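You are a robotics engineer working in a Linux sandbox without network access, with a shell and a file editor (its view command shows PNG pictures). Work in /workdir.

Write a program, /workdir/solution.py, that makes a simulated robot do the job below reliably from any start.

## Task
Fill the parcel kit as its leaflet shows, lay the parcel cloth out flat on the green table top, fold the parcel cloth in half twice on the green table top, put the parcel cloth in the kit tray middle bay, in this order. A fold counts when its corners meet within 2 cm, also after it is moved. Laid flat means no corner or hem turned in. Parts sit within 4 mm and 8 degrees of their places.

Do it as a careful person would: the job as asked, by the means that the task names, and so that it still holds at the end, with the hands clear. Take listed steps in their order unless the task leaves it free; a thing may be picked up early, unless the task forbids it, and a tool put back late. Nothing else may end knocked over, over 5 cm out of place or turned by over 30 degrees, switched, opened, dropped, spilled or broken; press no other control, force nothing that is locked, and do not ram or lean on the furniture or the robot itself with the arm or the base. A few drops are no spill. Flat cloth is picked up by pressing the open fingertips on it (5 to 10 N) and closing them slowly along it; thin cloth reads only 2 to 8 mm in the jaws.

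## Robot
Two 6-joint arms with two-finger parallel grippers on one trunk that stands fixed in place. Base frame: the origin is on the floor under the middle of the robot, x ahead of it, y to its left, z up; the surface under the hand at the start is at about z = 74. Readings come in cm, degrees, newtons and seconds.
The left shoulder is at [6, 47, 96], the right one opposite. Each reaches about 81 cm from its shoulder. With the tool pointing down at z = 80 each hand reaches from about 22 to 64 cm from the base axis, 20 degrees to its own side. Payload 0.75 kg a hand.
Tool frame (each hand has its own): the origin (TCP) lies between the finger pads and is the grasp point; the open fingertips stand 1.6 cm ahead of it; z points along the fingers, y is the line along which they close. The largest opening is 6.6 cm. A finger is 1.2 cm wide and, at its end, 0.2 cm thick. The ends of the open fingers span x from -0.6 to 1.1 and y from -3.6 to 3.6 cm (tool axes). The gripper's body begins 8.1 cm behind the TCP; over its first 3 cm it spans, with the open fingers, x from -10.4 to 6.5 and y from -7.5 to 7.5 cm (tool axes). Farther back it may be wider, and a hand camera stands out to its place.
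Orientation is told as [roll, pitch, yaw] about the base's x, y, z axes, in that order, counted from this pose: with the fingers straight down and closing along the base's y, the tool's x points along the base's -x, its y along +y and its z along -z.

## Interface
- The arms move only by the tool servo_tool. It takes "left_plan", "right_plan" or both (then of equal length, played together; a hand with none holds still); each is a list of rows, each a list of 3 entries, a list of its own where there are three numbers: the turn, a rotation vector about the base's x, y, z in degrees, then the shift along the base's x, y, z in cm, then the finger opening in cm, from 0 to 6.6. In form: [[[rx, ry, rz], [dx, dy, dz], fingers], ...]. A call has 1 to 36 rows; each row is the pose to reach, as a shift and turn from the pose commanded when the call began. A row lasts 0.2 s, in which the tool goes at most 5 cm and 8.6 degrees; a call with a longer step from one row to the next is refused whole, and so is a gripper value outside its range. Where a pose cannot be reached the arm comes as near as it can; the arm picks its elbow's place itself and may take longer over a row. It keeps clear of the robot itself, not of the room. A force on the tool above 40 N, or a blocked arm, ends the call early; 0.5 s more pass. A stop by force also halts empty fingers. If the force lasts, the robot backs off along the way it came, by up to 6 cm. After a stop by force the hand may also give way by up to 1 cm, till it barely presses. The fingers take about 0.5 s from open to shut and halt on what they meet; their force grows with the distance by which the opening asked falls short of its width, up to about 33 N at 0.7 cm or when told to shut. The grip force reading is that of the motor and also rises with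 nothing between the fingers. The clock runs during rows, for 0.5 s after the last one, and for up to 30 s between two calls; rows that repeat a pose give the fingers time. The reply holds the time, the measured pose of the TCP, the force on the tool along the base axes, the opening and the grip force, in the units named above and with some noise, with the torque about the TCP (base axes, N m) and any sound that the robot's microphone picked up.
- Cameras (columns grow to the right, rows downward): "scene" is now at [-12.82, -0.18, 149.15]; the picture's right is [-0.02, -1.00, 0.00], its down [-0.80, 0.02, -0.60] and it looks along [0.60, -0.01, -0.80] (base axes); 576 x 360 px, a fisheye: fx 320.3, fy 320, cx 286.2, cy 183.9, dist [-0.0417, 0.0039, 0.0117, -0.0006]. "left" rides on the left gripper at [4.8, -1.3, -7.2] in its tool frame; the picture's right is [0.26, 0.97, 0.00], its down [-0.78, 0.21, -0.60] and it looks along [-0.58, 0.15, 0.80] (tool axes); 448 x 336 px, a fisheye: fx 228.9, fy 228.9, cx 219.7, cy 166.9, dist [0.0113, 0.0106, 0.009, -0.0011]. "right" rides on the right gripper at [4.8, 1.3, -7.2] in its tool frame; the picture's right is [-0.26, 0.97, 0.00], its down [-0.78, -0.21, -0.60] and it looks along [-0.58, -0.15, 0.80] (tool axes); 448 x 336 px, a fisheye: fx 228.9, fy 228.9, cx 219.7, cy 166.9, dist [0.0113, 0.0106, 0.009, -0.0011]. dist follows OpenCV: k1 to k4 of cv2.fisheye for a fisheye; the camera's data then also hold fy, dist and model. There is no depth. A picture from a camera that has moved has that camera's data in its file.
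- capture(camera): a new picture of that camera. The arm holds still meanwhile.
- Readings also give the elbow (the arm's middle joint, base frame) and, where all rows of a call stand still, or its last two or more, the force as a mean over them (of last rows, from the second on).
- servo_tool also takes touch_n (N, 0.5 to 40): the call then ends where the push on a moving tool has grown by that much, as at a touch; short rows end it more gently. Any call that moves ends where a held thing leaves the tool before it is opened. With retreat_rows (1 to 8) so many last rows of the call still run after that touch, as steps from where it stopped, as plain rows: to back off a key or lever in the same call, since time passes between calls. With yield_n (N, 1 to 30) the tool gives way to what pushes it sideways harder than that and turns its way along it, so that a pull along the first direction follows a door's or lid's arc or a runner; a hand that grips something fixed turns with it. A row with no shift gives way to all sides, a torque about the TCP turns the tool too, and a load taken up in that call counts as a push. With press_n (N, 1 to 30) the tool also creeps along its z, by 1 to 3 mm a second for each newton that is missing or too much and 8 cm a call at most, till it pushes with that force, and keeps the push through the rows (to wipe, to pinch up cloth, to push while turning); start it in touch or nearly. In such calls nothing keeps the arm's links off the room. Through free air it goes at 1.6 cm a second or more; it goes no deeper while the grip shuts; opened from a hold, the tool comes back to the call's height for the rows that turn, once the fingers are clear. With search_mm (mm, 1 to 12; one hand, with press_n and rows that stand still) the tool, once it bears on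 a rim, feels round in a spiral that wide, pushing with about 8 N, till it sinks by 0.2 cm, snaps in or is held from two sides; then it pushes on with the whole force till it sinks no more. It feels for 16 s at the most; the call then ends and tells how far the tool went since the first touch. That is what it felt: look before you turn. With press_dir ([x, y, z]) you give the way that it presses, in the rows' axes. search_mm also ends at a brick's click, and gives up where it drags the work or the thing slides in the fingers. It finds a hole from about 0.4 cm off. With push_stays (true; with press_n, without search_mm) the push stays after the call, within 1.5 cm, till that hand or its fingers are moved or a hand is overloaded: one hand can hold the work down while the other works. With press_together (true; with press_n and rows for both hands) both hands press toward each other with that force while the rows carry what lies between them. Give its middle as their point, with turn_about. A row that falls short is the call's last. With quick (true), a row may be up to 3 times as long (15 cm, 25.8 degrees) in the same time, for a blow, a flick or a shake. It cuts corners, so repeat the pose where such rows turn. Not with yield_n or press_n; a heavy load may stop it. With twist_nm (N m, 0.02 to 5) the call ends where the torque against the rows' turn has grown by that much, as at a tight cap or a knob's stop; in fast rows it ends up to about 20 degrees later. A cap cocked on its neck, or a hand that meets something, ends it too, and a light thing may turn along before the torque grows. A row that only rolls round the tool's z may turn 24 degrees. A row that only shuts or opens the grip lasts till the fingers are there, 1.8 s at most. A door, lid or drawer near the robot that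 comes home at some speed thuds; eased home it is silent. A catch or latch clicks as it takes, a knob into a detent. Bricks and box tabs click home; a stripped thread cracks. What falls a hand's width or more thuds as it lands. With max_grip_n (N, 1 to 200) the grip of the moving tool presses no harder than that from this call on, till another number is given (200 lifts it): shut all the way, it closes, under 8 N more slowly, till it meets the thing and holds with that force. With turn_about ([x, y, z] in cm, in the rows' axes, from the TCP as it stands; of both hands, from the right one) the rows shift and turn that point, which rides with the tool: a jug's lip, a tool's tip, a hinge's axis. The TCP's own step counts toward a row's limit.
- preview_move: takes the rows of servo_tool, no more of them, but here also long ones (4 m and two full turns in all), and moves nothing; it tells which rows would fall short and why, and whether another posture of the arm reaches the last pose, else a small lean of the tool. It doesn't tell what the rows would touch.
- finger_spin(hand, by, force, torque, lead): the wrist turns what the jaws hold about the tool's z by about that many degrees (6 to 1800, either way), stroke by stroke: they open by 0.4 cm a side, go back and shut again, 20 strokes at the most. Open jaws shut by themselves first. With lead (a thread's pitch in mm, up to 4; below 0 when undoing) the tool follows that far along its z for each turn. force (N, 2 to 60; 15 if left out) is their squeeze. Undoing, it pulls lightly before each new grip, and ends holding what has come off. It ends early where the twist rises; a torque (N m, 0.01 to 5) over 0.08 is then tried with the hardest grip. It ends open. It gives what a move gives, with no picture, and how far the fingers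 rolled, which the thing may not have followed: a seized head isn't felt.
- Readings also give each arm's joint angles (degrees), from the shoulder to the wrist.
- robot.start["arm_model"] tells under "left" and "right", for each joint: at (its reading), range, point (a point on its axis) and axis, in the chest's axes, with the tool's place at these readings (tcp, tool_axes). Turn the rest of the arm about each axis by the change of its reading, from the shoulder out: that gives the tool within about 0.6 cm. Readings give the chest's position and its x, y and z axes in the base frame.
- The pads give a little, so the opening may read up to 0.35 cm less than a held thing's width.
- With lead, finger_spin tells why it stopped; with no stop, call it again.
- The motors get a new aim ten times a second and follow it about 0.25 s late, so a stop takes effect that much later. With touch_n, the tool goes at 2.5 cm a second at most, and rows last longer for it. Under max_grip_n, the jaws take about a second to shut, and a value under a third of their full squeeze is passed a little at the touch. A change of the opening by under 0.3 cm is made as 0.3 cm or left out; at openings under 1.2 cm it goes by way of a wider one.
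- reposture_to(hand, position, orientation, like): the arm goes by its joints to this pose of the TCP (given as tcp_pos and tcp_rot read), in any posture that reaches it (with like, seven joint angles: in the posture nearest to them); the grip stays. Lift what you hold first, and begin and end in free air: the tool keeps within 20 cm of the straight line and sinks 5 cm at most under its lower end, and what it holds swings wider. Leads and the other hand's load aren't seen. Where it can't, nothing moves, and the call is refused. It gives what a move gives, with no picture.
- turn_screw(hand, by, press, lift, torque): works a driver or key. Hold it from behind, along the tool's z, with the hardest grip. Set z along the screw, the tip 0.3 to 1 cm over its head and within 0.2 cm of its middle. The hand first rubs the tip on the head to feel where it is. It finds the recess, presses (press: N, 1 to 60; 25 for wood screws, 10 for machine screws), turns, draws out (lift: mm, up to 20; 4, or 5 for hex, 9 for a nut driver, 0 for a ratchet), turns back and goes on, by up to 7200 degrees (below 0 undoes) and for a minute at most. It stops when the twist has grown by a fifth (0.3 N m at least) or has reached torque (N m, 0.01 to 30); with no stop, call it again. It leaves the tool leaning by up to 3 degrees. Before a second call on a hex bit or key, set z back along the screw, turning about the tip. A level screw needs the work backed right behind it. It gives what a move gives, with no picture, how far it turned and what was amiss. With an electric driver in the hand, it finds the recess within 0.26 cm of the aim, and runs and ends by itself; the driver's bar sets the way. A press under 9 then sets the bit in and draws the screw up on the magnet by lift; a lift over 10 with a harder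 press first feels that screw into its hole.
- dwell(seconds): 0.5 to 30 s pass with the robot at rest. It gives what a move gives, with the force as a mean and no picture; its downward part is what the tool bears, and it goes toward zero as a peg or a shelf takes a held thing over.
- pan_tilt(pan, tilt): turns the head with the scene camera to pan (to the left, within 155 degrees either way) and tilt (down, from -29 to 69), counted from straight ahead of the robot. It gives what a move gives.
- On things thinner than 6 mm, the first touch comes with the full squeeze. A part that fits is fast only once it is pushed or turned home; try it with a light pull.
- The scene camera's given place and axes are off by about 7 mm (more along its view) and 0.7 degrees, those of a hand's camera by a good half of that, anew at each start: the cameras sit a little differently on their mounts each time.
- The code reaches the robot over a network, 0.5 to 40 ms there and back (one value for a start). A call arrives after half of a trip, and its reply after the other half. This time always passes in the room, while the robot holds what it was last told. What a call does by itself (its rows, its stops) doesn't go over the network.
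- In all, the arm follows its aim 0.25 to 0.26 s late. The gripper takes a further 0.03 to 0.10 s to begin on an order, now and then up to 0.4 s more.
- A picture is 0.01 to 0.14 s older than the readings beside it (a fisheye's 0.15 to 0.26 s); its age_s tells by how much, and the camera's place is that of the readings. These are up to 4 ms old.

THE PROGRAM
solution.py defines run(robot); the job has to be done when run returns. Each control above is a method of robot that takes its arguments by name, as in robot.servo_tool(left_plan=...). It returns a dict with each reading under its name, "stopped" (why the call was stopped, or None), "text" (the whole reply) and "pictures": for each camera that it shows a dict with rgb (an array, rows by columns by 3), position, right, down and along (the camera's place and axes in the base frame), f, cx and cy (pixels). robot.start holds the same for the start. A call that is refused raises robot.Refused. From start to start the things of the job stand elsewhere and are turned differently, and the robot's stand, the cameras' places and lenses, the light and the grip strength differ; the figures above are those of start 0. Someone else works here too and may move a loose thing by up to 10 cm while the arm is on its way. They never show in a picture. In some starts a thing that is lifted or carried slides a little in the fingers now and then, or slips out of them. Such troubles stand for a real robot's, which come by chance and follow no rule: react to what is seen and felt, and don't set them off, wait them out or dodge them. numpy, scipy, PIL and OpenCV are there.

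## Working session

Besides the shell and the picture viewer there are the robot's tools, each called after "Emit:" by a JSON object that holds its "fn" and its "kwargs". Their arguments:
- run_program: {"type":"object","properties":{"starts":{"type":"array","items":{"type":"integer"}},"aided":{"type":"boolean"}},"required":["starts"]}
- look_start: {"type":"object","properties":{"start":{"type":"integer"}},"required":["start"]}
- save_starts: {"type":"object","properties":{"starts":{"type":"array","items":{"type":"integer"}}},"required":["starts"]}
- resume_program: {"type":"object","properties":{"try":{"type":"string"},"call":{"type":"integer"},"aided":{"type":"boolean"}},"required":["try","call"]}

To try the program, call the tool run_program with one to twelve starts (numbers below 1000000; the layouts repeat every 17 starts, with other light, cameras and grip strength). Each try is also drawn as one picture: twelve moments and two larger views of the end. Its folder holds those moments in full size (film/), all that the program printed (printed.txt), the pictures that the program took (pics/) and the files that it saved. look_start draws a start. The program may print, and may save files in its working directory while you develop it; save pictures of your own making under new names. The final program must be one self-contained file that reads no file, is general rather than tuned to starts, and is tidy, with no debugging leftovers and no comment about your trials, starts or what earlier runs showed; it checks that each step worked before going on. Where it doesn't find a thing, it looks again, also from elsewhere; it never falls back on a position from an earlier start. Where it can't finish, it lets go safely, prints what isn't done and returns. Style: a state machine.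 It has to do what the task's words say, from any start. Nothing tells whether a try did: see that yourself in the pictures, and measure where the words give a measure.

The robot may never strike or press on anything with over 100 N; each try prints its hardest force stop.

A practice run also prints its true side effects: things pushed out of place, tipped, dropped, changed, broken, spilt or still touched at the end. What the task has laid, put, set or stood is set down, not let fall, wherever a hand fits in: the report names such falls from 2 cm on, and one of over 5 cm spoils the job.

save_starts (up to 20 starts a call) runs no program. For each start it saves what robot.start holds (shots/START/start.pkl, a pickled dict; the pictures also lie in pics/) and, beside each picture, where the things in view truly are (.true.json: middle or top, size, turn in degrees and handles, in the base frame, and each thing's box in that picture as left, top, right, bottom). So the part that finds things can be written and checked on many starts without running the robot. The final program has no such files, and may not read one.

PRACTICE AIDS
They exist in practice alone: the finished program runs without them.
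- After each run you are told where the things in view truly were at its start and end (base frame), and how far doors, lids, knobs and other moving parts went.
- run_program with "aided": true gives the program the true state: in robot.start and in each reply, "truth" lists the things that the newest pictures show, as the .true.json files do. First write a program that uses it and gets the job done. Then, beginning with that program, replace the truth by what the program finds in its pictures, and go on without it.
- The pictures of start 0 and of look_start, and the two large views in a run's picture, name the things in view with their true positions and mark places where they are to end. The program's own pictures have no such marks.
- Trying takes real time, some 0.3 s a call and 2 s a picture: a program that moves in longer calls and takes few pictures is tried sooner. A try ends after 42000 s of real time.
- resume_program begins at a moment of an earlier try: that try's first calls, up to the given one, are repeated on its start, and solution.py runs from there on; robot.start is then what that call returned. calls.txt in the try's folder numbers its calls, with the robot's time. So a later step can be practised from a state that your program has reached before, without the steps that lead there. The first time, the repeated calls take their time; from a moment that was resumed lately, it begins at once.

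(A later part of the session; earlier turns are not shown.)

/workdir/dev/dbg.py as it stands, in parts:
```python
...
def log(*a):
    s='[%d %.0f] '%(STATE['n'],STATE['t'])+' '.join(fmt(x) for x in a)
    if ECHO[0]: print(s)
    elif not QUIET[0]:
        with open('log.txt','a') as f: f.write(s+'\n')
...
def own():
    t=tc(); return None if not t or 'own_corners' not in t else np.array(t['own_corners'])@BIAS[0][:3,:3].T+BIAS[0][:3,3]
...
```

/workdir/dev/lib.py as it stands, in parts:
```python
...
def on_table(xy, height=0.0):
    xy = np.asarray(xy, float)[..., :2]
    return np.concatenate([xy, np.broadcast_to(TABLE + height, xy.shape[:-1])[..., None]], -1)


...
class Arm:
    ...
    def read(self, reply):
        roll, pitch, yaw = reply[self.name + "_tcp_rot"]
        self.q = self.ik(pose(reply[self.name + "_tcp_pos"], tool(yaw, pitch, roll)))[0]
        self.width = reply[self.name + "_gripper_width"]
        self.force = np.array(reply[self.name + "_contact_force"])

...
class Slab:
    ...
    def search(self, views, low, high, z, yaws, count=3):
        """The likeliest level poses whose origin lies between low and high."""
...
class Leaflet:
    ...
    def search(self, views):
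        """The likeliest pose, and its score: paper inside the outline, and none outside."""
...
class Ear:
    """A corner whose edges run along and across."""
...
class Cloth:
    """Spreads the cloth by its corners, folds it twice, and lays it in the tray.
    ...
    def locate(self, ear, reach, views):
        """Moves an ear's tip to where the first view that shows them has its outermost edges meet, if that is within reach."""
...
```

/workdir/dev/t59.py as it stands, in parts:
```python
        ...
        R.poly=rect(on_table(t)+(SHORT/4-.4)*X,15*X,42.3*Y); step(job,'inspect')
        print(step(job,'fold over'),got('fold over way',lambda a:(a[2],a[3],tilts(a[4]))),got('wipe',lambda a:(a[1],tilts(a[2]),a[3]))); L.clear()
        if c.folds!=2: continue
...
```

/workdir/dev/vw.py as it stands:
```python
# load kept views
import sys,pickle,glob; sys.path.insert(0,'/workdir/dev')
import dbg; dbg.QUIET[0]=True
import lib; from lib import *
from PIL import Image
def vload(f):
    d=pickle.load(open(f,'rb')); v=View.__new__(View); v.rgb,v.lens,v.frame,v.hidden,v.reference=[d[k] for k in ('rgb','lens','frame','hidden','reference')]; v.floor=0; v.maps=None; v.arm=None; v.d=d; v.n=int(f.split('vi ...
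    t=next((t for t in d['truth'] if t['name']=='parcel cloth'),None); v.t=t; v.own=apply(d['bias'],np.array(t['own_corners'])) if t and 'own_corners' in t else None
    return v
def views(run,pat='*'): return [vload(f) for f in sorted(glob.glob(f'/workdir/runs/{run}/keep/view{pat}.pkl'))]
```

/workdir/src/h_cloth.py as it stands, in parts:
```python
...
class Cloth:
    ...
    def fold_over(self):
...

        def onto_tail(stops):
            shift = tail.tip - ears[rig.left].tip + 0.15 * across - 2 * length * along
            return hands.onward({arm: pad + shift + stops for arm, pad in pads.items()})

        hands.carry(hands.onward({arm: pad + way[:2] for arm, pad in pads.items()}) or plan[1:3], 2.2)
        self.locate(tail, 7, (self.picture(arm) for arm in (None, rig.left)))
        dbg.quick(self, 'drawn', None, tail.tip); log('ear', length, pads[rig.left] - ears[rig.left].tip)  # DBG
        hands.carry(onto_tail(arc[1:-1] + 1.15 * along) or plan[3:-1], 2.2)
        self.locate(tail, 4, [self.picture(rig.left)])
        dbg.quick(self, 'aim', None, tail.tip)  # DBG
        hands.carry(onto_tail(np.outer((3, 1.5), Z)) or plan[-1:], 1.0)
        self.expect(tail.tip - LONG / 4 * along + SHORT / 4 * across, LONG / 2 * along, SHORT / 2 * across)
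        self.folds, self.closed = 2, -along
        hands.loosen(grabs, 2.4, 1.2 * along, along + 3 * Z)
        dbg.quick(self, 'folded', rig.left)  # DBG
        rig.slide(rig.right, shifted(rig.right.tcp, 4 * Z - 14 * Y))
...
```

```bash
cd /workdir/dev; sed -i "s/got('wipe',lambda a:(a\[1\],tilts(a\[2\]),a\[3\]))/got('wipe',lambda a:(a[1],tilts(a[2])))/" t59.py; time python3 t59.py "[0,3,7,12]" fold 2>&1 | cut -c1-330
cat > t66.py <<'E'
# locate() on kept views: approach and aim
from vw import *
import re
for s in sys.argv[2].split():
    run=f'{sys.argv[1]}_start{s}'; L=open(f'/workdir/runs/{run}/log.txt').read()
    m=re.search(r'\[(\d+) \d+\] XP before spread',L); m2=re.search(r'\[(\d+) \d+\] XP aim',L)
    if not m2: continue
    n0,n1=int(m[1]),int(m2[1]); out=[]
    class C: pass
    c=C(); c.finder=C(); c.finder.front=17.9
    V=views(run); sc=[v for v in V if v.n<n0 and 'scene' in v.name][-1]
    for v in [v for v in V if v.n in (n0-1,n1)]+[sc]:
        k=3 if v.n==n0-1 else 0; e=Ear(on_table(v.own[k])+(1,-1,0),Y if k else -Y,X); d=Cloth.locate(c,e,5,[v]); 
        out.append('%s %s z%.1f other %s'%(v.name,(e.tip-v.own[k])[:2].round(1) if d.any() else 'NONE',v.own[k][2]-74,(v.own[k+(1 if k==0 else -1)]-v.own[k])[:2].round(1)))
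    print(s,' | '.join(out))
E
python3 t66.py 025 "99 100 101 102 103 104 106 107 108 109 110"
```

```text
== 0 front 17.9 board 52.2 wall -17.4 leaflet end [52.37 13.9 ] place [34.79  9.3 ]
  inspect>fold 2cpu 9s fold>inspect 1cpu 28s (([29.5 13.5] 1.46)) fold over>inspect 3cpu 67s ((7.10 3.96 (28 2))) ((13.23 (8)) (1.90 (4)))
    stow>slide 0 slide>inspect 1cpu 26s (([36.05 -1.35] 3.31 1.34)) (12 20 24 24 20 12 8) stow>check 1cpu 87s ((16.39 -0.05 -0.04)) ((1.18 (6 0))) check>RETRY 
== 3 front 17.9 board 52.9 wall -32.4 leaflet end [52.86  0.1 ] place [35.09  9.3 ]
  inspect>fold 1cpu 6s fold>inspect 1cpu 28s (([29.5 13.5] 1.76)) fold over>inspect 3cpu 67s ((5.00 3.97 (28 2))) ((13.20 (16)) (1.90 (4)))
    stow>slide 0 slide>inspect 1cpu 27s (([36.05 -3.45] 3.16 0.42)) (0 0 0 8 8 4 4) stow>check 1cpu 82s ((16.39 -0.04 -0.04)) ((1.36 (6 0))) check>RETRY 
== 7 front 17.9 board 57.3 wall -22.4 leaflet end [57.27 20.86] place [37.07  9.3 ]
  inspect>fold 1cpu 6s fold>inspect 1cpu 28s (([29.5 13.5] 1.70)) fold over>inspect 3cpu 69s ((5.00 4.90 (28 2))) ((13.21 (16)) (1.90 (4)))
    stow>slide 0 slide>inspect 1cpu 26s (([36.06 -3.45] 3.32 0.77)) (4 12 16 20 16 8 4) stow>check 1cpu 81s ((16.39 -0.04 -0.04)) ((1.31 (6 0))) check>RETRY 
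== 12 front 22.0 board 61.6 wall -27.4 leaflet end [61.61 12.96] place [39.55  9.3 ]
  inspect>fold 1cpu 6s fold>inspect 1cpu 28s (([29.5 13.5] 1.62)) fold over>inspect 3cpu 67s ((5.00 3.98 (28 2))) ((13.22 (16)) (1.90 (4)))
    stow>slide 0 slide>inspect 1cpu 28s (([36.05 -3.45] 3.35 1.31)) (0 8 16 24 24 24 20 16) stow>check 1cpu 82s ((16.50 -0.06 -0.03)) ((1.22 (4 0))) check>RETRY 
99 v-left [ 0.  -0.4] z0.1 other [ 0.8 -0.1] | v-left [0.2 0. ] z0.2 other [ 1.  -0.2] | v-scene [-0.2  0. ] z0.3 other [ 1.  -0.3]
100 v-left [0.2 0.2] z0.5 other [0.8 0.2] | v-left [0.2 1. ] z0.7 other [0.5 0.5] | v-scene [0.  0.4] z0.6 other [0.5 0.3]
101 v-left [ 0.  -0.2] z0.2 other [0.8 0.2] | v-left [0.2 0.6] z0.5 other [0.9 0.5] | v-scene [0.  0.4] z0.5 other [1.1 0.5]
102 v-left [0.  0.2] z0.2 other [1.1 0.4] | v-left [0.1 0.8] z0.6 other [1.  0.6] | v-scene [0.  0.8] z0.6 other [1.1 0.5]
103 v-left [-0.   0.2] z0.1 other [1.2 0.1] | v-left [-0.   0.4] z0.5 other [1.1 0. ] | v-scene [-0.1  0.2] z0.5 other [1.1 0.1]
104 v-left [ 0.2 -0.4] z0.4 other [ 0.6 -0.4] | v-left [-0.7  0.4] z0.2 other [-0.9 -0.4] | v-scene [-1.6  0.2] z0.2 other [-1.4 -0.6]
106 v-left [-0.4 -0.1] z0.4 other [0.4 0.1] | v-left [0.  0.2] z0.5 other [0.7 0.3] | v-scene [0.2 0.2] z0.5 other [0.8 0.4]
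107 v-left [0.2 0. ] z0.3 other [0.8 0.1] | v-left [0.  0.6] z0.3 other [ 0.6 -0.3] | v-scene [0.  0.2] z0.3 other [ 0.5 -0.4]
108 v-left [0. 0.] z0.1 other [1.3 0.4] | v-left [0.1 0.6] z0.3 other [1.7 0. ] | v-scene [0.  0.2] z0.3 other [1.9 0.4]
109 v-left [ 0.2 -0.3] z0.1 other [ 1.1 -0.1] | v-left NONE z0.8 other [ 0.7 -0. ] | v-scene [-0.4  0.2] z0.7 other [ 0.8 -0.1]
110 v-left [ 0.  -0.2] z0.6 other [ 0.7 -0.2] | v-left [0.2 0.2] z0.4 other [ 0.4 -0.4] | v-scene [0.1 0.2] z0.4 other [ 0.4 -0.4]
real	0m36.872s
user	0m45.785s
sys	0m0.982s
```

```bash
cd /workdir; sed -i 's/arc\[1:-1\] + 1.15 \* along/arc[1:-1] + 0.9 * along/' src/h_cloth.py; head -c 29500 src/f_kit.py
```

```text
# ---------------------------------------------------------------- filling the kit

class Slot:
    """A place for a shape in a host, whose top is the rim of that place."""

    def __init__(self, shape, host, place):
        self.shape, self.host, self.place, self.thing = shape, host, place, None
        self.spins = np.arange(0, 360, 180 if isinstance(shape, Block) else 90 if shape.sides == 4 else 15)

    @property
    def T(self):
        return self.host.T @ pose(self.place)


def wide(shape):
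    return min(OPEN, shape.width + 2.2)


def holds(arm, shape):
    return -shape.give < arm.width - shape.width < 0.35


def grasps(shape, T):
    """Tool poses that hold a shape lying or standing at T, their costs, and a label for how it sits in the hand."""
    if isinstance(shape, Block):
        along, yaw, pitch = mesh(np.arange(-8, 9, 2), (0, 180), (-40, -25, -12, 0, 12, 25, 35)).T
        poses = pose(along[:, None] * X, tool(yaw, pitch))
        poses[:, 2, 3] = (-1.1 if T[2, 3] > shape.top + 0.2 else -1.7) - lowest_tip(poses)
        return T @ poses, np.abs(along) / 3 + np.abs(pitch - 5) / 40, np.arange(len(poses))
    if T[2, 2] > 0.9:
        yaws = heading(T[:, 0]) + np.arange(0, 360, 90 if shape.sides == 4 else 15)
        yaw, pitch = mesh(yaws, (-75, -60, -52, -45, -37, -30, -15, 0, 15, 30, 45)).T
        poses = pose(apply(T, shape.grip * Z), tool(yaw, pitch)) @ pose((-0.2, 0, -0.3))
        return poses, (pitch / 30) ** 2 + 0.3 * (pitch < 0) + 2.5 * (pitch > 20), pitch
    height, yaw, pitch, roll = mesh((shape.grip - 0.7, shape.length / 2 + 0.5), heading(T[:, 2]) + np.array([0, 180]),
                                    (-60, -45, -35, -20, 0, 20, 35), (0, -12, 12, -24, 24)).T
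    poses = pose(apply(T, height[:, None] * Z), tool(yaw, 0, roll) @ turn(1, pitch)) @ pose((-0.2, 0, -0.7))
    surface = T[2, 3] - shape.profile[0, 1]
    sunk = np.maximum(0, surface + 0.25 - lowest_tip(poses, 0.8 * wide(shape)))
    poses[:, :3, 3] += sunk[:, None] * (Z + np.tan(np.radians(roll))[:, None] * -turn(2, yaw)[..., 1])
    costs = np.abs(pitch) / 90 + (shape.grip - height) / 8 + (roll / 12) ** 2
    return poses, costs, 1000 * height + yaw + pitch / 1000


def gripped(shape, held):
    """The pose in the hand once the fingers have squared it up."""
    axis = held[:3, 0 if isinstance(shape, Block) else 2]
    R = swing(axis, unit(axis * (1, 0, 1))) @ held[:3, :3]
    if isinstance(shape, Block):
        R = swing(R[:, 1], np.sign(R[1, 1]) * Y) @ R
    elif shape.sides == 4:
        R = R @ turn(2, wrap(heading(R[1]), 90))
    return pose(pos(held) * (1, 0, 1), R)


def carried(shape, before, after):
    """The level move that takes a shape from one pose to the other, or None if it is a large one."""
    if abs(before[2, 2] - after[2, 2]) > 0.3 or abs(before[2, 3] - after[2, 3]) > 0.6:
        return None
    if isinstance(shape, Block):
        centre, spin = np.zeros(3), wrap(heading(after[:, 0]) - heading(before[:, 0]), 180)
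    elif before[2, 2] < 0.9:
        centre = shape.length / 2 * Z
        spin = wrap(heading(after[:, 2]) - heading(before[:, 2]), 180 if shape.reversible else 360)
    else:
        centre, spin = np.zeros(3), wrap(heading(after[:, 0]) - heading(before[:, 0]), 90) * (shape.sides == 4)
    a, b = apply(before, centre), apply(after, centre)
    return pose(b, turn(2, spin)) @ pose(-a) if norm(b - a) < 1.5 and abs(spin) < 20 else None


class Kit:
    """Takes the blocks and parts and seats them, in the leaflet's order."""

    def __init__(self, rig, finder):
        self.rig, self.finder = rig, finder
        self.shunned = []
        self.slots = [Slot(shape, finder.tray, (0, side * TRAY.SIDE_BAY, TRAY.FLOOR + 4))
                      for shape, side in ((BLACK, 1), (PINK, -1))]
        for shape, block, holes in ((REEL, finder.black, (0, 3)), (BOTTLE, finder.black, (1, 2)),
                                    (CANDLE, finder.pink, (0, 4)), (WAX, finder.pink, (1, 3)), (SEAL, finder.pink, (2,))):
            self.slots += [Slot(shape, block, (block.shape.holes[k][0], 0, -4)) for k in holes]

    @property
    def slot(self):
        return next((slot for slot in self.slots if not slot.thing), None)

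    # ------------------------------------------------------------ planning

    def picks(self, arm, thing):
        """The best (cost, tool pose, pose in the hand) for each way to hold the thing, cheapest first."""
        shape, best = thing.shape, {}
        variants = [thing.T]
        if not thing.standing and shape.reversible:
            variants.append(thing.T @ pose(shape.length * Z, turn(0, 180)))
        for k, T in enumerate(variants):
            poses, costs, labels = grasps(shape, T)
            costs = costs + self.rig.effort(arm, poses, backed(poses, 7), wide(shape), [thing])
            for n in np.argsort(costs)[:np.isfinite(costs).sum()]:
                if (k, labels[n]) not in best:
                    best[k, labels[n]] = costs[n], poses[n], gripped(shape, inv(poses[n]) @ T)
        return sorted(best.values(), key=lambda entry: entry[0])

    def seat_pose(self, held, spins):
        poses = self.slot.T @ pose(R=turn(2, spins)) @ inv(held)
        poses[..., 2, 3] += np.maximum(0.05, self.slot.host.T[2, 3] + 0.25 - lowest_tip(poses))
        return poses

    def seating(self, helds):
        """For each pose in the right hand, the cost and the spin of the best way to seat it."""
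        slot = self.slot
        poses = self.seat_pose(np.array(helds)[:, None], slot.spins).reshape(-1, 4, 4)
        costs = self.rig.effort(self.rig.right, poses, shifted(poses, 7 * Z), min(OPEN, slot.shape.width + 1.0),
                            [slot.host, self.finder.tray])
        costs = (costs + 20 * (poses[:, 2, 2] > -0.75)).reshape(len(helds), -1)
        return costs.min(1), slot.spins[costs.argmin(1)]

    def free_spots(self, thing):
        """Spots on the table for a thing, their costs and the room around them, best first."""
        finder = self.finder
        spots = mesh(np.arange(24, 58, 1.5), np.arange(-45, 45, 1.5))
        others = [t for t in self.rig.things if t.T is not None and t is not thing]
        room = np.min([t.distance(on_table(spots, 1.0)) - 1.5 * (t is finder.cloth) for t in others]
                      + [norm(spots - spot) - 2 for spot in self.shunned]
                      + [TRAY.beside(finder.tray.T, spots), spots[:, 0] - finder.front + 3], 0)
        reach = norm(spots - self.rig.right.shoulder[:2])
        costs = (np.maximum(0, reach - 55) / 4 + 3 * (reach > 68) + np.maximum(0, 7 - room) ** 2 / 8
                 + np.maximum(0, 29 - spots[:, 0]) / 6 + norm(spots - thing.middle[:2]) / 100)
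        if thing.shape is not self.slot.shape:
            costs += 5 * (norm(spots - thing.middle[:2]) < 10)
        order = np.argsort(np.where(room > 2.8, costs, np.inf))[:(room > 2.8).sum()]
        return spots[order], costs[order], room[order]

    def staging(self, arm, thing, held, free):
        """The cost and the thing's pose for the best free spot from which the right hand can take it."""
        shape, (spots, costs, room) = thing.shape, free
        postures = [(0, 2.8, pose(4 * Z))] if isinstance(shape, Block) else [
            (0, 2.8, np.eye(4)), (8, 6.5, shifted(shape.lying((0, 0), 0), -TABLE * Z))]
        for extra, need, posture in postures:
            grasp = posture @ inv(held)
            if grasp[2, 2] > -0.2 or lowest_tip(grasp) < -0.4:
                continue
            roomy = np.flatnonzero(room > need)
            for batch in (roomy[:12], roomy[12:80:2], roomy[80::4]):
                index, spins = mesh(batch, np.arange(0, 360, 15)).T
                places = pose(on_table(spots[index]), turn(2, spins))
                able = np.flatnonzero(arm.ik(places @ grasp)[1] > 4)
                if isinstance(shape, Block):
                    able = able[self.finder.vacant(apply(places[able] @ posture, shape.skin)[..., :2], thing)]
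                able = able[::1 + len(able) // 150]
                poses = places[able] @ grasp
                total = costs[index[able]] + self.rig.effort(arm, poses, backed(poses, 7), wide(shape), [thing])
                if np.isfinite(total).any():
                    return extra + total.min(), places[able[total.argmin()]] @ posture
        return np.inf, None

    def handover(self, block, left_ways):
        """The best (cost, left way, block's pose in the air, pose in the right hand) for passing a block on."""
        left, right = self.rig.arms
        poses, costs, _ = grasps(block.shape, np.eye(4))
        costs = costs + self.seating(inv(poses))[0]
        x, y, z, yaw = mesh((33, 29, 38), (0, -5, 5), (93, 97), np.arange(0, 360, 22.5)).T
        stages = pose(np.c_[x, y, z], turn(2, yaw))
        takers = [(costs[k], poses[k], right.hand(poses[k]), right.ik(stages @ poses[k])[1] > 1)
                  for k in np.argsort(costs)[:np.isfinite(costs).sum()]]
        givers = [(way, left.hand(inv(way[2])), left.ik(stages @ inv(way[2]))[1] > 1) for way in left_ways]
        pairs = sorted(itertools.product(givers, takers), key=lambda pair: pair[0][0][0] + pair[1][0])
        for (way, left_hand, left_able), (cost, taking, right_hand, right_able) in pairs:
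            giving, near = inv(way[2]), stages[left_able & right_able]
            if not len(near) or norm(pos(giving) - pos(taking)) < 5 or apart(left_hand, right_hand) < 2.5:
                continue
            efforts = sum(self.rig.effort(arm, near @ T, backed(near @ T, 8), OPEN, [block])
                          for arm, T in ((left, giving), (right, taking)))
            for k in np.argsort(efforts)[:4]:
                if np.isfinite(efforts[k]) and apart(left.balls(near[k] @ giving, OPEN),
                                                     right.balls(near[k] @ taking, OPEN)) > 2.2:
                    return way[0] + cost + efforts[k], way, near[k], inv(taking)
        return np.inf, None, None, None

    def plan(self, thing):
        """The cheapest (cost, arm, tool pose, next state) with which to take a thing."""
        left, right = self.rig.arms
        wanted = thing.shape is self.slot.shape
        detour = 4 * thing.standing + 6 * thing.handled
        ways = {right: self.picks(right, thing)}
        plans = [(np.inf, None, None, None)]
        if wanted and thing.standing and ways[right]:
            extras = self.seating([held for _, _, held in ways[right]])[0]
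            plans += [(cost + extra, right, T, "seat") for (cost, T, _), extra in zip(ways[right], extras)]
        best = min(plans, key=lambda p: p[0])
        if best[0] < max(detour, 1):
            return best
        ways[left] = self.picks(left, thing)
        if wanted and isinstance(thing.shape, Block):
            cost, way, _, _ = self.handover(thing, ways[left])
            if cost + 2 < best[0]:
                best = (cost + 2, left, way[1], "pass on")
            detour += 20
        free = self.free_spots(thing)
        for cost, T, held, arm in sorted((way + (arm,) for arm in ways for way in ways[arm]), key=lambda w: w[0])[:40]:
            if cost + detour + 0.5 < best[0]:
                total = cost + detour + self.staging(arm, thing, held, free)[0]
                best = min(best, (total, arm, T, "set down"), key=lambda p: p[0])
        return best

    def options(self):
        """The things for the next slot, then the same after a closer look, then those that stand in their way."""
        rig, finder = self.rig, self.finder
        loose = [t for t in finder.loose([finder.black, finder.pink] + finder.parts) if t.T is not None]
        wanted = sorted((t for t in loose if t.shape is self.slot.shape),
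                        key=lambda t: norm(t.middle - rig.right.shoulder) + 30 * (not t.standing))
        if not wanted:
            raise Retry(f"no {self.slot.shape.name} is in sight")
        yield from wanted
        for thing in wanted:
            arm = min(rig.arms, key=lambda arm: norm(arm.shoulder - thing.middle))
            goal = rig.viewpoint(arm, thing.middle, 24, pitches=(-15, 0, -30, 15, -45))
            if goal is not None:
                rig.park(rig.other(arm))
                arm.grip = OPEN
                rig.go(arm, goal)
                self.spot(arm, thing)
                yield thing
        yield from sorted((t for t in loose if t not in wanted), key=lambda t: t.distance(wanted[0].middle))[:3]

    def choose(self):
        """The thing to take next, and its plan."""
        for thing in self.options():
            plan = self.plan(thing)
            log('plan', thing.shape.name, thing.T, plan[0], plan[1] and plan[1].name, plan[2:])  # DBG
            if plan[1]:
                return thing, plan
        raise Retry(f"no hand can get at the {self.slot.shape.name}")

    # ------------------------------------------------------------ taking

    def spot(self, arm, thing):
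        """Measures with this hand's camera where a thing on the table is now."""
        finder, view = self.finder, self.rig.picture(arm)
        before = thing.T  # DBG
        if not (finder.track(thing, [view]) if isinstance(thing.shape, Part) else finder.find_block(thing, view)):
            snap('lost', view, [(thing.shape, before)])  # DBG
            finder.lose(thing)
            raise Retry(f"the {thing.shape.name} is not where it was")
        log('spot', thing.shape.name, thing.T, pos(thing.T) - pos(before), dbg.truth(thing)); snap('spot', view, [(thing.shape, thing.T)])  # DBG
        finder.refresh(view)

    def take(self):
        """Picks up the next thing; tells what is to be done with it."""
        rig = self.rig
        thing, (_, arm, grasp, errand) = self.choose()
        shape = thing.shape
        rig.park(rig.other(arm))
        arm.grip = wide(shape)
        rig.go(arm, backed(grasp, 7))
        for _ in range(3):
            before = thing.T
            self.spot(arm, thing)
            change = carried(shape, before, thing.T)
            if change is None:
                return "take"
            grasp = change @ grasp
            if norm(apply(change, thing.middle) - thing.middle) < 0.6:
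                break
        if not np.isfinite(self.rig.effort(arm, grasp[None], backed(grasp, 4)[None], wide(shape), [thing])[0]):
            return "take"
        rig.slide(arm, backed(grasp, 4), grasp, step=2.0)
        self.grip(arm, thing)
        rig.slide(arm, shifted(arm.tcp, 5 * Z), step=2.0)
        self.inspect(arm)
        return errand

    def grip(self, arm, thing):
        self.rig.fingers({arm: 0}, thing.shape.squeeze)
        log('grip', thing.shape.name, arm.width, thing.shape.width, arm.force)  # DBG
        if not holds(arm, thing.shape):
            width = arm.width
            self.let_go(arm, wide(thing.shape))
            if isinstance(thing.shape, Part):
                self.finder.lose(thing)
            raise Retry(f"the fingers shut to {width} cm, not on the {thing.shape.name}")
        T = thing.T
        if not thing.standing and thing.shape.reversible and apply(inv(T), pos(arm.tcp))[2] < thing.shape.length / 2:
            T = T @ pose(thing.shape.length * Z, turn(0, 180))
        arm.load = thing
        arm.held = arm.taken = gripped(thing.shape, inv(arm.tcp) @ T)

    def let_go(self, arm, opening, away=7):
        self.rig.fingers({arm: opening})
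        arm.load = None
        self.rig.slide(arm, backed(arm.tcp, away), step=2.0)

    @staticmethod
    def block_in_hand(arm, view):
        """The best fit of the held block, and whether it shows that the block has slid."""
        shape, tcp = arm.load.shape.squashed(arm.width), arm.tcp
        starts = [tcp @ pose((x, 0, z), turn(1, tilt)) @ arm.taken
                  for x, z, tilt in ((0, 0, 0), (0, 0.6, 0), (0, 0, 6), (0, 0, -6), (0.7, 0, 0), (-0.7, 0, 0))]
        firm = Fit([view], shape, starts[0], (1, 1, 1, 0.2, 0.1, 0.1), (5, 3, 2), tcp, 1.0)
        loose = max((Fit([view], shape, start, (2, 4, 1.5, 0.5, 0.15, 0.4), (8, 5, 3, 2), tcp) for start in starts),
                    key=lambda fit: fit.count)
        log('inspect', shape.name, [(f.count, round(f.quality, 2), (pos(f.T) - pos(starts[0])) @ tcp[:3, :3], rotvec(f.T[:3, :3] @ starts[0][:3, :3].T) @ tcp[:3, :3]) for f in (firm, loose)])  # DBG
        return (loose, True) if loose.quality > max(0.35, firm.quality + 0.075) else (firm, False)

    @staticmethod
    def part_in_hand(arm, view):
        """The best fit of the held part, and whether it shows that the part has slid."""
        shape, tcp = arm.load.shape, arm.tcp
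        T, middle, spin = tcp @ arm.taken, shape.length / 2 * Z, 3 if shape.sides == 4 else 0.01
        frame = pose(pos(tcp), np.array([np.cross(tcp[:3, 1], T[:3, 2]), tcp[:3, 1], T[:3, 2]]).T)
        x, z, tilt = mesh(np.linspace(-1.2, 1.2, 9), np.linspace(-3, 2, 15), np.linspace(-36, 36, 19)).T
        poses = tcp @ pose(np.c_[x, 0 * x, z], turn(1, tilt)) @ arm.taken
        scores = shape.rate([view], poses) - 0.02 * (np.abs(x) + np.abs(z) + np.abs(tilt) / 15)
        starts = [T]
        for _ in range(4):
            k = scores.argmax()
            starts.append(poses[k])
            scores[(np.abs(z - z[k]) < 0.8) & (np.abs(tilt - tilt[k]) < 9)] = -np.inf

        def value(fit):
            change = norm(apply(fit.T, middle) - apply(T, middle)) + norm(rotvec(fit.T[:3, :3] @ T[:3, :3].T)) / 10
            return fit.quality + 0.3 * shape.rate([view], fit.T[None])[0] - 0.03 * change

        firm = Fit([view], shape, T, (0.7, 1.0, spin, 0.12, 0.1, 0.03), (7, 4, 2), frame)
        loose = max((Fit([view], shape, start, (0.7, 4, spin, 0.25, 0.1, 0.5), (8, 5, 3, 2), frame) for start in starts),
                    key=value)
        log('inspect', shape.name, [(f.count, round(f.quality, 2), value(f), (pos(f.T) - pos(T)) @ tcp[:3, :3], rotvec(f.T[:3, :3] @ T[:3, :3].T) @ tcp[:3, :3]) for f in (firm, loose)])  # DBG
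        return (loose, True) if loose.quality > 0.33 and value(loose) > value(firm) + 0.25 else (firm, False)

    def inspect(self, arm):
        """Measures how the load sits in the fingers; gives the view, with the load hidden."""
        thing, tcp = arm.load, arm.tcp
        if not holds(arm, thing.shape):
            raise Retry(f"the {thing.shape.name} has left the fingers")
        view = self.rig.picture(arm)
        T = tcp @ arm.taken  # DBG
        fit, slid = (self.block_in_hand if isinstance(thing.shape, Block) else self.part_in_hand)(arm, view)
        if slid:
            arm.taken = inv(tcp) @ fit.T
        arm.held = inv(tcp) @ fit.T if fit.quality > 0.25 else arm.taken
        arm.verified, thing.T = fit.quality > 0.33, tcp @ arm.held
        log('   held', slid, dbg.truth(thing))  # DBG
        snap('inspect', view, [(thing.shape, T), (thing.shape, thing.T)]); keep('inspect%04d' % dbg.STATE['n'], (view.rgb, view.lens, view.frame, view.hidden, view.reference, tcp, T, thing.shape.name, arm.width))  # DBG
        view.hide(apply(thing.T, thing.shape.skin), 5)
        return view

    # ------------------------------------------------------------ passing on

    def pass_block(self):
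        rig, (left, right) = self.rig, self.rig.arms
        block = left.load
        _, _, stage, held = self.handover(block, [(0, None, left.held)])
        if stage is None:
            raise Retry("the hands cannot meet on the block")
        rig.go(left, stage @ inv(left.held))
        self.inspect(left)
        right.grip = OPEN
        rig.go(right, backed(block.T @ inv(held), 7))
        view = rig.picture(right)
        fit = Fit([view], block.shape.squashed(left.width), block.T, (1, 1, 1, 0.3, 0.3, 0.2), (8, 5, 3, 2), trust=1.0)
        log('pass', fit.count, fit.quality, block.T, fit.T); snap('pass', view, [(block.shape.squashed(left.width), fit.T)])  # DBG
        if not holds(left, block.shape):
            raise Retry(f"the {block.shape.name} has left the fingers")
        block.T = fit.T if fit.quality > 0.35 else block.T
        grasp = block.T @ inv(held)
        rig.slide(right, backed(grasp, 3), grasp, step=1.5)
        self.grip(right, block)
        self.let_go(left, OPEN, 8)
        rig.park(left)

    def set_down(self, arm):
        rig, thing = self.rig, arm.load
        _, target = self.staging(arm, thing, arm.held, self.free_spots(thing))
        if target is None:
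            raise Retry(f"no free spot for the {thing.shape.name}")
        rig.go(arm, shifted(target @ inv(arm.held), 3 * Z))
        view = self.inspect(arm)
        ground = on_table(around(Thing(thing.shape, target).middle, 2.4, 0.4))
        cloth = sample(view.share("cloth", "white", "tinted"), view.pixel(ground))[view.sees(ground)] > 0.5
        log('ground', cloth.sum(), len(cloth))  # DBG
        if cloth.sum() > 0.3 * len(cloth) + 5:
            self.shunned.append(ground.mean(0)[:2])
            raise Retry(f"the spot for the {thing.shape.name} is not bare")
        goal = target @ inv(arm.held)
        goal = shifted(goal, max(0, TABLE + 0.1 - lowest_tip(goal)) * Z)
        rig.slide(arm, shifted(goal, 1.0 * Z), step=2.0)
        rig.slide(arm, goal, step=0.6, free=False)
        log('set down', target, pos(arm.tcp) - pos(goal), arm.force, goal)  # DBG
        thing.T = target
        thing.handled += thing.standing
        self.let_go(arm, wide(thing.shape))

    def abandon(self, arm):
        """Gets rid of the load: on a free spot, or else straight down on whatever is below."""
        try:
            self.set_down(arm)
        except Retry:
            if arm.load:
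                drop = apply(arm.tcp @ arm.held, arm.load.shape.skin)[:, 2].min() - TABLE
                self.rig.follow({arm: self.rig.way(arm, [shifted(arm.tcp, -drop * Z)], 1.0)}, free=False, touch_n=6)
                self.let_go(arm, wide(arm.load.shape))

    # ------------------------------------------------------------ seating

    def sight_host(self, arm):
        """Measures the load, and the place of what it goes into; tells whether that was found at rest."""
        host = self.slot.host
        view = self.inspect(arm)
        view.floor = host.T[2, 3] - 0.5
        for other in self.rig.things:
            if other.placed and isinstance(other.shape, Part):
                view.hide(apply(other.T, other.shape.skin * (1.15, 1.15, 1)), 2)
        fit = Fit([view], host.shape, host.T, (0.3, 0.3, 0.7, 0.2, 0.2, 0.08), (6, 4, 2))
        log('host', fit.count, fit.quality, pos(fit.T) - pos(host.T), rotvec(fit.T[:3, :3] @ host.T[:3, :3].T), dbg.truth(host)); snap('host', view, [(host.shape, fit.T)])  # DBG
        if fit.quality < 0.3:
            fit = self.finder.find_slab(host, view, 3, (0.3, 0.3, 1.5, 0.5, 0.5, 0.08), least=0.3)
        if not fit:
            raise Retry(f"the {host.shape.name} is not where it was")
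        moved = norm(pos(fit.T)[:2] - pos(host.T)[:2])
        self.finder.lay(host, fit.T)
        return moved < 0.7

    def over(self, arm, spin, height):
        """The tool pose with the load's lowest point so high above the rim."""
        T = self.seat_pose(arm.held, spin)
        return shifted(T, (self.slot.host.T[2, 3] + height - apply(T @ arm.held, self.slot.shape.skin)[:, 2].min()) * Z)

    def vantage(self, arm, view, T):
        """A tool pose near T at which the load and the fingers, as this view has them, hide little of the tray's rim."""
        tray, view = self.finder.tray, copy.copy(view)
        points, along, _ = TRAY.edges(tray.T, view.eye)
        crosswise = np.abs(along @ tray.T[:3, 1]) > 0.7
        shifts = mesh((0, -4, 4), (0, -4, 4, -7, 7), (0, 3, 6))
        poses = shifted(T, shifts)
        costs = norm(shifts) / 25 + self.rig.effort(arm, poses, poses, arm.width, [])
        gaps = np.min([self.rig.clearance(arm, shifted(poses, -share * shifts * (1, 1, 0)), loaded=True)
                       for share in (0, 0.33, 0.66)], 0)
        costs += 10 * np.maximum(0, 1.5 - gaps)
        for k, own in enumerate(poses):
            view.frame = own @ arm.mount
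            seen = view.sees(points) & (norm(points - pos(self.slot.T)) < 22)
            costs[k] += 8 / (1 + seen[crosswise].sum()) + 15 / (1 + seen[~crosswise].sum())
        log('vantage', shifts[costs.argmin()], costs.min(), costs[0])  # DBG
        return poses[costs.argmin()]

    def sink_in(self, arm, spin):
        """Lowers a part straight into its hole; tells whether it went in. A stop on the rim tells where its foot is."""
        self.rig.slide(arm, self.over(arm, spin, 0.45), step=1.5)
        self.rig.settle(arm, self.over(arm, spin, 0.45), pos(arm.held))
        if all(self.lower(arm, self.over(arm, spin, -depth)) for depth in (0.7, 1.5, 2.4)):
            return self.lower(arm, self.seat_pose(arm.held, spin), 0.8)
        depth = (self.over(arm, spin, 0) - arm.tcp)[2, 3]
        if not -0.3 < depth < 0.55:
            arm.taken = arm.held = arm.held @ pose((depth - 0.15) * Z)
        return False

    def tip_in(self, arm, spin, slack):
        """Lowers one end of a block into its bay and against the end wall, then the other.

        Tells whether both ends are then less than the slack above the rim.
        """
        rig, home = self.rig, self.slot.T @ pose(R=turn(2, spin))

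        def tipped(end, past, height, tilt):
            edge = pose((end * arm.load.shape.half[0], 0, -4))
            return home @ edge @ pose((end * past, 0, height - TRAY.FLOOR), turn(1, end * tilt)) @ inv(arm.held @ edge)

        end = max((1, -1), key=lambda e: arm.ik(tipped(e, -0.7, -1.2, 6))[1])
        level = self.over(arm, spin, 0)
        level[2, 3] = arm.tcp[2, 3]
        rig.slide(arm, level, tipped(end, -0.7, 2.0, 6), tipped(end, -0.7, 0.6, 6), step=1.5)
        rig.settle(arm, tipped(end, -0.7, 0.6, 6), pos(arm.held), 0.12)
        if not self.lower(arm, tipped(end, -0.7, -1.2, 6)):
            return False
        rig.slide(arm, tipped(end, 0.35, -1.2, 6), tipped(end, 0.35, -1.2, 0), step=0.45, free=False)
        self.lower(arm, shifted(self.seat_pose(arm.held, spin), 0.15 * end * home[:3, 0]))
        self.inspect(arm)
        feet = apply(arm.load.T, mesh((-1, 1), [0], [-2]) * arm.load.shape.half)
        log('feet', feet[:, 2] - self.slot.host.T[2, 3])  # DBG
        return feet[:, 2].max() < self.slot.host.T[2, 3] + slack

    def seat(self):
        rig, arm, slot = self.rig, self.rig.right, self.slot
        thing, block = arm.load, isinstance(slot.shape, Block)
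        view = self.inspect(arm) if block else None
        (cost,), (spin,) = self.seating([arm.held])
        if not np.isfinite(cost):
            raise Retry(f"the {slot.shape.name} sits badly in the hand")
        for attempt in range(4):
            above = self.over(arm, spin, 3.0)
            if block:
                above = self.vantage(arm, view, above)
            if attempt:
                rig.slide(arm, shifted(arm.tcp, (above - arm.tcp)[2, 3] * Z), above, step=1.5)
            else:
                rig.go(arm, above)
            steady = self.sight_host(arm)
            if attempt and not block and not arm.verified:
                raise Retry(f"the {slot.shape.name} is not seen well in the fingers")
            if steady and (self.tip_in(arm, spin, 0.3 * attempt - 0.2) if block else self.sink_in(arm, spin)):
                break
        else:
            raise Retry(f"the {slot.shape.name} does not go in")
        thing.T = slot.T @ pose(R=turn(2, spin))
        rig.fingers({arm: slot.shape.width + 1.0})
        arm.load = None
        if block:
            self.press(arm, thing)
        rig.slide(arm, shifted(arm.tcp, 6 * Z), step=2.0)
        if not self.shows(thing, rig.picture(arm)):
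            if not block:
                self.finder.lose(thing)
            raise Retry(f"the {slot.shape.name} is not seen in its place")
        thing.placed, slot.thing = True, thing
        log('seated', slot.shape.name, dbg.truth(thing))  # DBG

    def lower(self, arm, goal, within=0.35):
        """Lowers the tool; tells whether it got there."""
        stopped = self.rig.follow({arm: self.rig.way(arm, [goal], 0.8)}, free=False)
        log('lower', pos(arm.tcp) - pos(goal), arm.force, arm.width)  # DBG
        return not stopped and arm.tcp[2, 3] - goal[2, 3] < within

    def press(self, arm, block):
        """Pushes a block down with a fingertip on each side of its top."""
        touching = shifted(arm.tcp, (block.T[2, 3] - lowest_tip(arm.tcp)) * Z)
        self.rig.slide(arm, shifted(touching, 3 * Z), step=2.0)
        self.rig.fingers({arm: 4.0})
        self.lower(arm, shifted(touching, -0.3 * Z))

    def shows(self, thing, view):
        """Whether this view shows the thing in the next slot."""
        shape = thing.shape
        view.floor = self.slot.host.T[2, 3]
        if isinstance(shape, Block):
            found = self.finder.find_block(thing, view, 3)
            log('shows', found, thing.T, self.slot.T); snap('shows', view, [(shape, thing.T)])  # DBG
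            return found and thing.T[2, 2] > 0.9995 and norm((pos(thing.T) - pos(self.slot.T)) * (1, 1, 3)) < 1.5
        value = shape.score(view, pos(thing.T)[None], thing.T[None, :3, 2])[0][0]
        log('shows', shape.name, value, Fit([view], shape, thing.T, (1, 1, 3, 0.15, 0.15, 0.1), (5, 3, 2)).quality); snap('shows', view, [(shape, thing.T)])  # DBG
        return value > 0.2

    def check_slot(self):
        """Looks whether a thing that was lost at the next slot sits in it after all."""
        rig, slot, finder = self.ri
```

```bash
cd /workdir/runs/025_start105; sed -n '71,180p' log.txt | grep -v TEXT | cut -c1-210
```

```text
[56 140] STATE seat CHECKPOINT 56 23.75 2.16 139.50
[57 140] inspect black foam block ((43 0.47 [-0.18 -0.12 -0.18] [ 0.21  0.56 -0.23]) (43 0.47 [-0.19 -0.1  -0.18] [ 0.26  0.06 -0.07]))
[57 140]    held False mine-true [ 0.01 -0.02 -0.29] true [29.2, 4.7, 91.1] yaw -67.0 tilt 0
[57 140] vantage [0 7 6] 1.63 23.50
[60 150] inspect black foam block ((42 0.47 [-0.15 -0.1  -0.25] [ 0.22  0.91 -0.26]) (43 0.48 [-0.15 -0.1  -0.33] [-0.66  0.93 -0.66]))
[60 150]    held False mine-true [-0.26 -0.15 -0.2 ] true [34.0, -28.5, 88.5] yaw 90.0 tilt 1
[60 150] host 154 0.91 [ 0.01 -0.08 -0.05] [ 0.19 -0.01 -0.34] mine-true [-0.31 -0.14  0.  ] true [34.0, -48.0, 75.5] yaw -90.0 tilt 0
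[64 158] lower [-0.07 -0.05 -0.12] [0.2 0.1 2.3] 3.84
[66 162] lower [ 0.09 -0.08  0.62] [-7.7 -3.4 11.3] 3.84
[67 162] inspect black foam block ((33 0.37 [-0.02 -0.02 -0.  ] [-0.06 -0.06  0.1 ]) (39 0.43 [-0.25 -0.04  0.34] [ 0.3  -5.51  0.11]))
[67 162]    held False mine-true [-0.44 -0.13  0.23] true [34.1, -35.5, 77.7] yaw 89.0 tilt 6
[67 162] feet [-0.89 -1.24]
[71 168] lower [ 0.28 -0.04  0.91] [ 1.1 -0.3 16.5] 4.07
[73 170] slab black foam block 40 0.27 P(33.90 -35.91 78.42|x 177.6|z 0.000 0.000 1.000)
[73 170] slab black foam block 35 0.20 P(37.54 -36.07 78.40|x 177.6|z 0.000 -0.000 1.000)
[73 170] askew 100 0.78 P(33.68 -35.63 79.61|x 179.2|z -0.107 -0.021 0.994)
[73 170] shows True P(33.68 -35.63 79.61|x 179.2|z -0.107 -0.021 0.994) P(33.91 -35.65 78.40|x -0.9|z 0.000 0.000 1.000)
[73 170] RETRY the black foam block is not seen in its place
[73 170] STATE recover CHECKPOINT 73 23.60 -35.54 169.80
[76 174] slab black foam block 61 0.33 P(33.84 -35.66 78.54|x -0.7|z 0.001 -0.000 1.000)
[76 174] slab black foam block 61 0.33 P(33.83 -35.65 78.57|x -0.6|z 0.001 -0.001 1.000)
[76 174] askew 137 0.76 P(33.66 -35.66 79.72|x -0.7|z -0.099 -0.015 0.995)
[76 174] shows True P(33.66 -35.66 79.72|x -0.7|z -0.099 -0.015 0.995) P(33.91 -35.65 78.40|x -0.9|z 0.000 0.000 1.000)
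[78 178] slab black foam block 115 0.52 P(33.83 -35.84 78.64|x -2.4|z 0.003 0.001 1.000)
[78 178] shows True P(33.83 -35.84 78.40|x -2.4|z 0.000 0.000 1.000) P(33.91 -35.65 78.40|x -0.9|z 0.000 0.000 1.000)
[80 182] slab kit tray 138 0.48 P(33.21 -47.65 77.51|x -0.4|z -0.008 0.000 1.000)
[80 182] slab pink foam block 168 0.76 P(33.12 17.03 78.41|x 2.1|z 0.000 -0.002 1.000)
[80 182] survey ()
[80 182] did recover min 9.58
[80 182] STATE take CHECKPOINT 80 23.58 -58.16 182.20
[80 182] plan pink foam block P(33.38 17.08 78.00|x 2.1|z 0.000 0.000 1.000) 6.79 left (P(33.38 17.08 77.95|x -177.9|z -0.573 -0.021 -0.819) pass on)
[82 188] slab pink foam block 140 0.75 P(33.32 17.13 77.99|x 2.3|z -0.005 -0.001 1.000)
[82 188] spot pink foam block P(33.32 17.13 78.00|x 2.3|z 0.000 0.000 1.000) [-0.06  0.04  0.  ] mine-true [ 0.12 -0.17  0.  ] true [33.2, 17.3, 76.0] yaw -87.0 tilt 0
[84 193] grip pink foam block 4.65 5.20 [-1.2  0.9  2.8]
[86 195] inspect pink foam block ((64 0.47 [-0.01  0.11  0.13] [ 0.43 -0.62  0.54]) (64 0.47 [-0.    0.11  0.13] [ 1.06 -0.75  1.03]))
[86 195]    held False mine-true [ 0.07 -0.15 -0.08] true [33.1, 17.5, 80.8] yaw -87.0 tilt 0
[86 195] did take min 10.20
[86 195] STATE pass on CHECKPOINT 86 33.05 -58.14 194.60
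[88 198] inspect pink foam block ((31 0.22 [-0.21 -0.01  0.15] [ 0.25 -1.18  0.71]) (75 0.51 [-0.4   0.11  0.61] [1.87 1.85 1.09]))
[88 198]    held True mine-true [-0.06 -0.14 -0.09] true [28.9, 5.2, 90.2] yaw -67.0 tilt 4
[91 208] pass 69 0.67 P(28.92 5.13 92.11|x 22.7|z 0.038 0.034 0.999) P(28.98 5.05 92.16|x 22.7|z 0.037 0.033 0.999)
[93 213] grip pink foam block 3.72 5.20 [-0.9  0.6  2. ]
[96 221] did pass on min 11.62
[96 221] STATE seat CHECKPOINT 96 23.65 2.17 221.30
[97 221] inspect pink foam block ((42 0.48 [-0.02 -0.18 -0.05] [ 0.45  0.24 -0.92]) (47 0.51 [ 0.   -0.17 -0.08] [ 0.79  0.83 -0.62]))
[97 221]    held False mine-true [ 0.06 -0.13 -0.06] true [29.0, 4.8, 90.2] yaw -66.0 tilt 4
[97 221] vantage [ 4 -4  3] 1.49 23.40
[100 230] inspect pink foam block ((44 0.45 [ 0.01 -0.17 -0.05] [ 0.58  0.23 -0.93]) (48 0.50 [-0.   -0.19 -0.03] [ 1.24 -0.06 -0.85]))
[100 230]    held False mine-true [-0.48 -0.12  0.1 ] true [37.7, -64.7, 85.0] yaw 90.0 tilt 1
[100 230] host 54 0.83 [0.02 0.25 0.01] [ 0.   -0.1   0.43] mine-true [-0.3  -0.32  0.  ] true [34.0, -47.9, 75.5] yaw -90.0 tilt 0
[104 237] lower [ 0.02 -0.02  0.12] [ 1.2 -0.9  1.8] 3.84
[106 241] lower [ 0.09 -0.06  0.1 ] [-7.1  2.3  2.7] 3.84
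[107 241] inspect pink foam block ((43 0.43 [ 0.01 -0.15 -0.04] [ 0.39  0.21 -0.72]) (49 0.50 [ 0.   -0.16 -0.04] [ 0.41 -0.06 -0.97]))
[107 241]    held False mine-true [-0.36 -0.09  0.09] true [33.9, -60.5, 77.2] yaw 90.0 tilt 2
[107 241] feet [-1.72 -1.69]
[111 247] lower [-0.16  0.01  0.15] [-1.2  0.8  4.5] 4.03
[113 249] slab pink foam block 102 0.73 P(33.63 -60.64 78.54|x 179.7|z 0.001 0.002 1.000)
[113 249] shows True P(33.63 -60.64 78.40|x 179.7|z 0.000 0.000 1.000) P(33.61 -60.54 78.40|x -0.5|z 0.000 0.000 1.000)
[113 249] seated pink foam block mine-true [-0.37 -0.14  0.  ] true [34.0, -60.5, 76.4] yaw 90.0 tilt 0
[113 249] did seat min 13.35
[113 249] STATE take CHECKPOINT 113 23.50 -60.52 248.80
[113 249] plan thread reel P(36.43 5.71 74.01|x 0.0|z -0.000 0.000 1.000) 0.71 right (P(36.17 5.64 79.75|x 15.0|z 0.250 0.067 -0.966) seat)
[115 257] learn: outlier right [-0.08 -0.72  1.17  0.09 -0.79  0.3 ]
[116 257] track thread reel 0.38 ((0.64 (37.20 4.90) 1.00))
[116 257] spot thread reel P(36.44 5.81 74.00|x -0.0|z 0.000 -0.000 1.000) [ 0.01  0.1  -0.01] mine-true [ 0.14 -0.09  0.  ] true [36.3, 5.9, 77.1] yaw 78.0 tilt 0
[118 262] grip thread reel 3.29 3.36 [-2.8 -3.4  2.2]
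[120 264] inspect thread reel ((21 0.58 0.67 [ 0.01  0.02 -0.  ] [-0.29  0.4  -0.08]) (21 0.60 0.68 [ 0.05  0.03 -0.15] [-0.08 -0.45 -0.02]))
[120 264]    held False mine-true [ 0.06 -0.11  0.05] true [36.2, 5.9, 81.5] yaw 78.0 tilt 1
[120 264] did take min 14.09
[120 264] STATE seat CHECKPOINT 120 23.47 6.39 263.50
[122 270] inspect thread reel ((27 0.69 0.84 [0.04 0.02 0.02] [-0.3   0.69 -0.08]) (27 0.69 0.85 [0.05 0.02 0.  ] [-0.22  0.63 -0.06]))
[122 270]    held False mine-true [-0.27 -0.07  0.05] true [24.8, -35.4, 84.1] yaw -29.0 tilt 1
[122 270] host 59 0.48 [-0.01 -0.2   0.09] [-0.03  0.15  1.02] mine-true [-0.25  0.01 -1.3 ] true [34.0, -35.6, 77.7] yaw 90.0 tilt 6
[126 275] lower [-0.03 -0.03  0.04] [-0.4  0.9  2.5] 3.29
[127 276] lower [-0.03 -0.09  0.08] [-0.2  0.6  3.1] 3.29
[128 278] lower [ 0.1  -0.11  0.19] [-1.5 -1.1  5.8] 3.29
[129 279] lower [ 0.08 -0.11  0.28] [ 0.5 -0.4  8.2] 3.29
[132 282] shows thread reel 0.57 0.34
[132 282] seated thread reel mine-true [-0.46 -0.03 -0.1 ] true [25.2, -35.6, 77.6] yaw -32.0 tilt 2
[132 282] did seat min 15.27
[132 282] STATE take CHECKPOINT 132 23.45 -35.30 282.10
[132 282] plan thread reel P(50.08 10.14 74.02|x -0.0|z -0.000 -0.000 1.000) 5.80 left (P(50.17 10.06 79.86|x 135.0|z 0.183 -0.183 -0.966) set down)
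[134 293] learn: outlier left [ 0.27 -0.58  0.92 -0.14 -0.47  0.65]
[135 293] track thread reel 0.79 ((0.80 (49.70 10.30) 1.00))
[135 293] spot thread reel P(50.17 10.17 74.00|x -0.0|z -0.000 -0.000 1.000) [ 0.09  0.03 -0.02] mine-true [ 0.17 -0.33 -0.  ] true [50.0, 10.5, 77.1] yaw -76.0 tilt 0
[137 297] grip thread reel 3.27 3.36 [-2.9  1.4  1.5]
[139 299] inspect thread reel ((40 0.69 0.88 [ 0.03  0.01 -0.04] [ 0.94  0.34 -0.26]) (38 0.67 0.85 [ 0.04  0.01 -0.08] [ 0.9   0.01 -0.18]))
[139 299]    held False mine-true [ 0.18 -0.31  0.01] true [49.9, 10.9, 80.7] yaw -75.0 tilt 2
[139 299] did take min 15.87
[139 299] STATE set down CHECKPOINT 139 50.48 -58.28 299.00
[141 305] inspect thread reel ((37 0.64 0.84 [ 0.05  0.01 -0.06] [ 0.9   0.58 -0.25]) (37 0.66 0.87 [ 0.05  0.01 -0.09] [ 0.69  0.43 -0.19]))
[141 305]    held False mine-true [ 0.11 -0.23 -0.21] true [28.3, -10.2, 80.4] yaw -91.0 tilt 1
[141 305] ground 0 50
[143 308] set down P(28.50 -10.50 74.00|x -15.0|z 0.000 0.000 1.000) [-0.03  0.06 -0.18] [-0.2  0.7  5.1] P(28.68 -11.03 79.98|x 119.5|z 0.150 -0.232 -0.961)
[145 311] did set down min 16.34
[145 311] STATE take CHECKPOINT 145 27.66 -58.30 311.40
[145 311] plan thread reel P(28.50 -10.50 74.00|x -15.0|z 0.000 0.000 1.000) 0.22 right (P(28.69 -10.45 79.80|x -165.0|z 0.000 0.000 -1.000) seat)
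[148 324] track thread reel 0.48 ((0.75 (27.90 -10.30) 1.00))
[148 324] spot thread reel P(28.38 -10.28 74.00|x 0.0|z -0.000 -0.000 1.000) [-0.12  0.22  0.  ] mine-true [-0.02 -0.08  0.  ] true [28.4, -10.2, 77.1] yaw -91.0 tilt 0
[150 329] grip thread reel 3.29 3.36 [1.2 0.3 5.2]
[152 331] inspect thread reel ((26 0.55 0.72 [-0.01 -0.05 -0.  ] [0.33 0.33 0.  ]) (28 0.62 0.79 [-0.01 -0.05 -0.04] [ 0.51 -0.2   0.  ]))
[152 331]    held False mine-true [ 0.03 -0.11 -0.01] true [28.3, -10.5, 82.0] yaw -90.0 tilt 0
[152 331] did take min 17.01
[152 331] STATE seat CHECKPOINT 152 23.32 -10.11 330.60
[154 336] inspect thread reel ((29 0.64 0.78 [ 0.04 -0.01 -0.01] [0.06 0.68 0.  ]) (29 0.64 0.78 [ 0.05  0.   -0.03] [-0.01  0.5  -0.  ]))
[154 336]    held False mine-true [-0.23 -0.16  0.04] true [42.7, -35.8, 84.4] yaw -136.0 tilt 0
[154 336] host 26 0.24 [-0.25 -0.15  0.06] [-0.03  0.02  1.59] mine-true [-0.46 -0.18 -1.3 ] true [34.2, -35.6, 77.7] yaw 90.0 tilt 6
[154 336] slab black foam block 21 0.20 P(33.59 -35.95 78.42|x 0.7|z 0.000 0.000 1.000)
[154 336] RETRY the black foam block is not where it was
[154 336] STATE recover CHECKPOINT 154 23.31 -35.68 335.80
```

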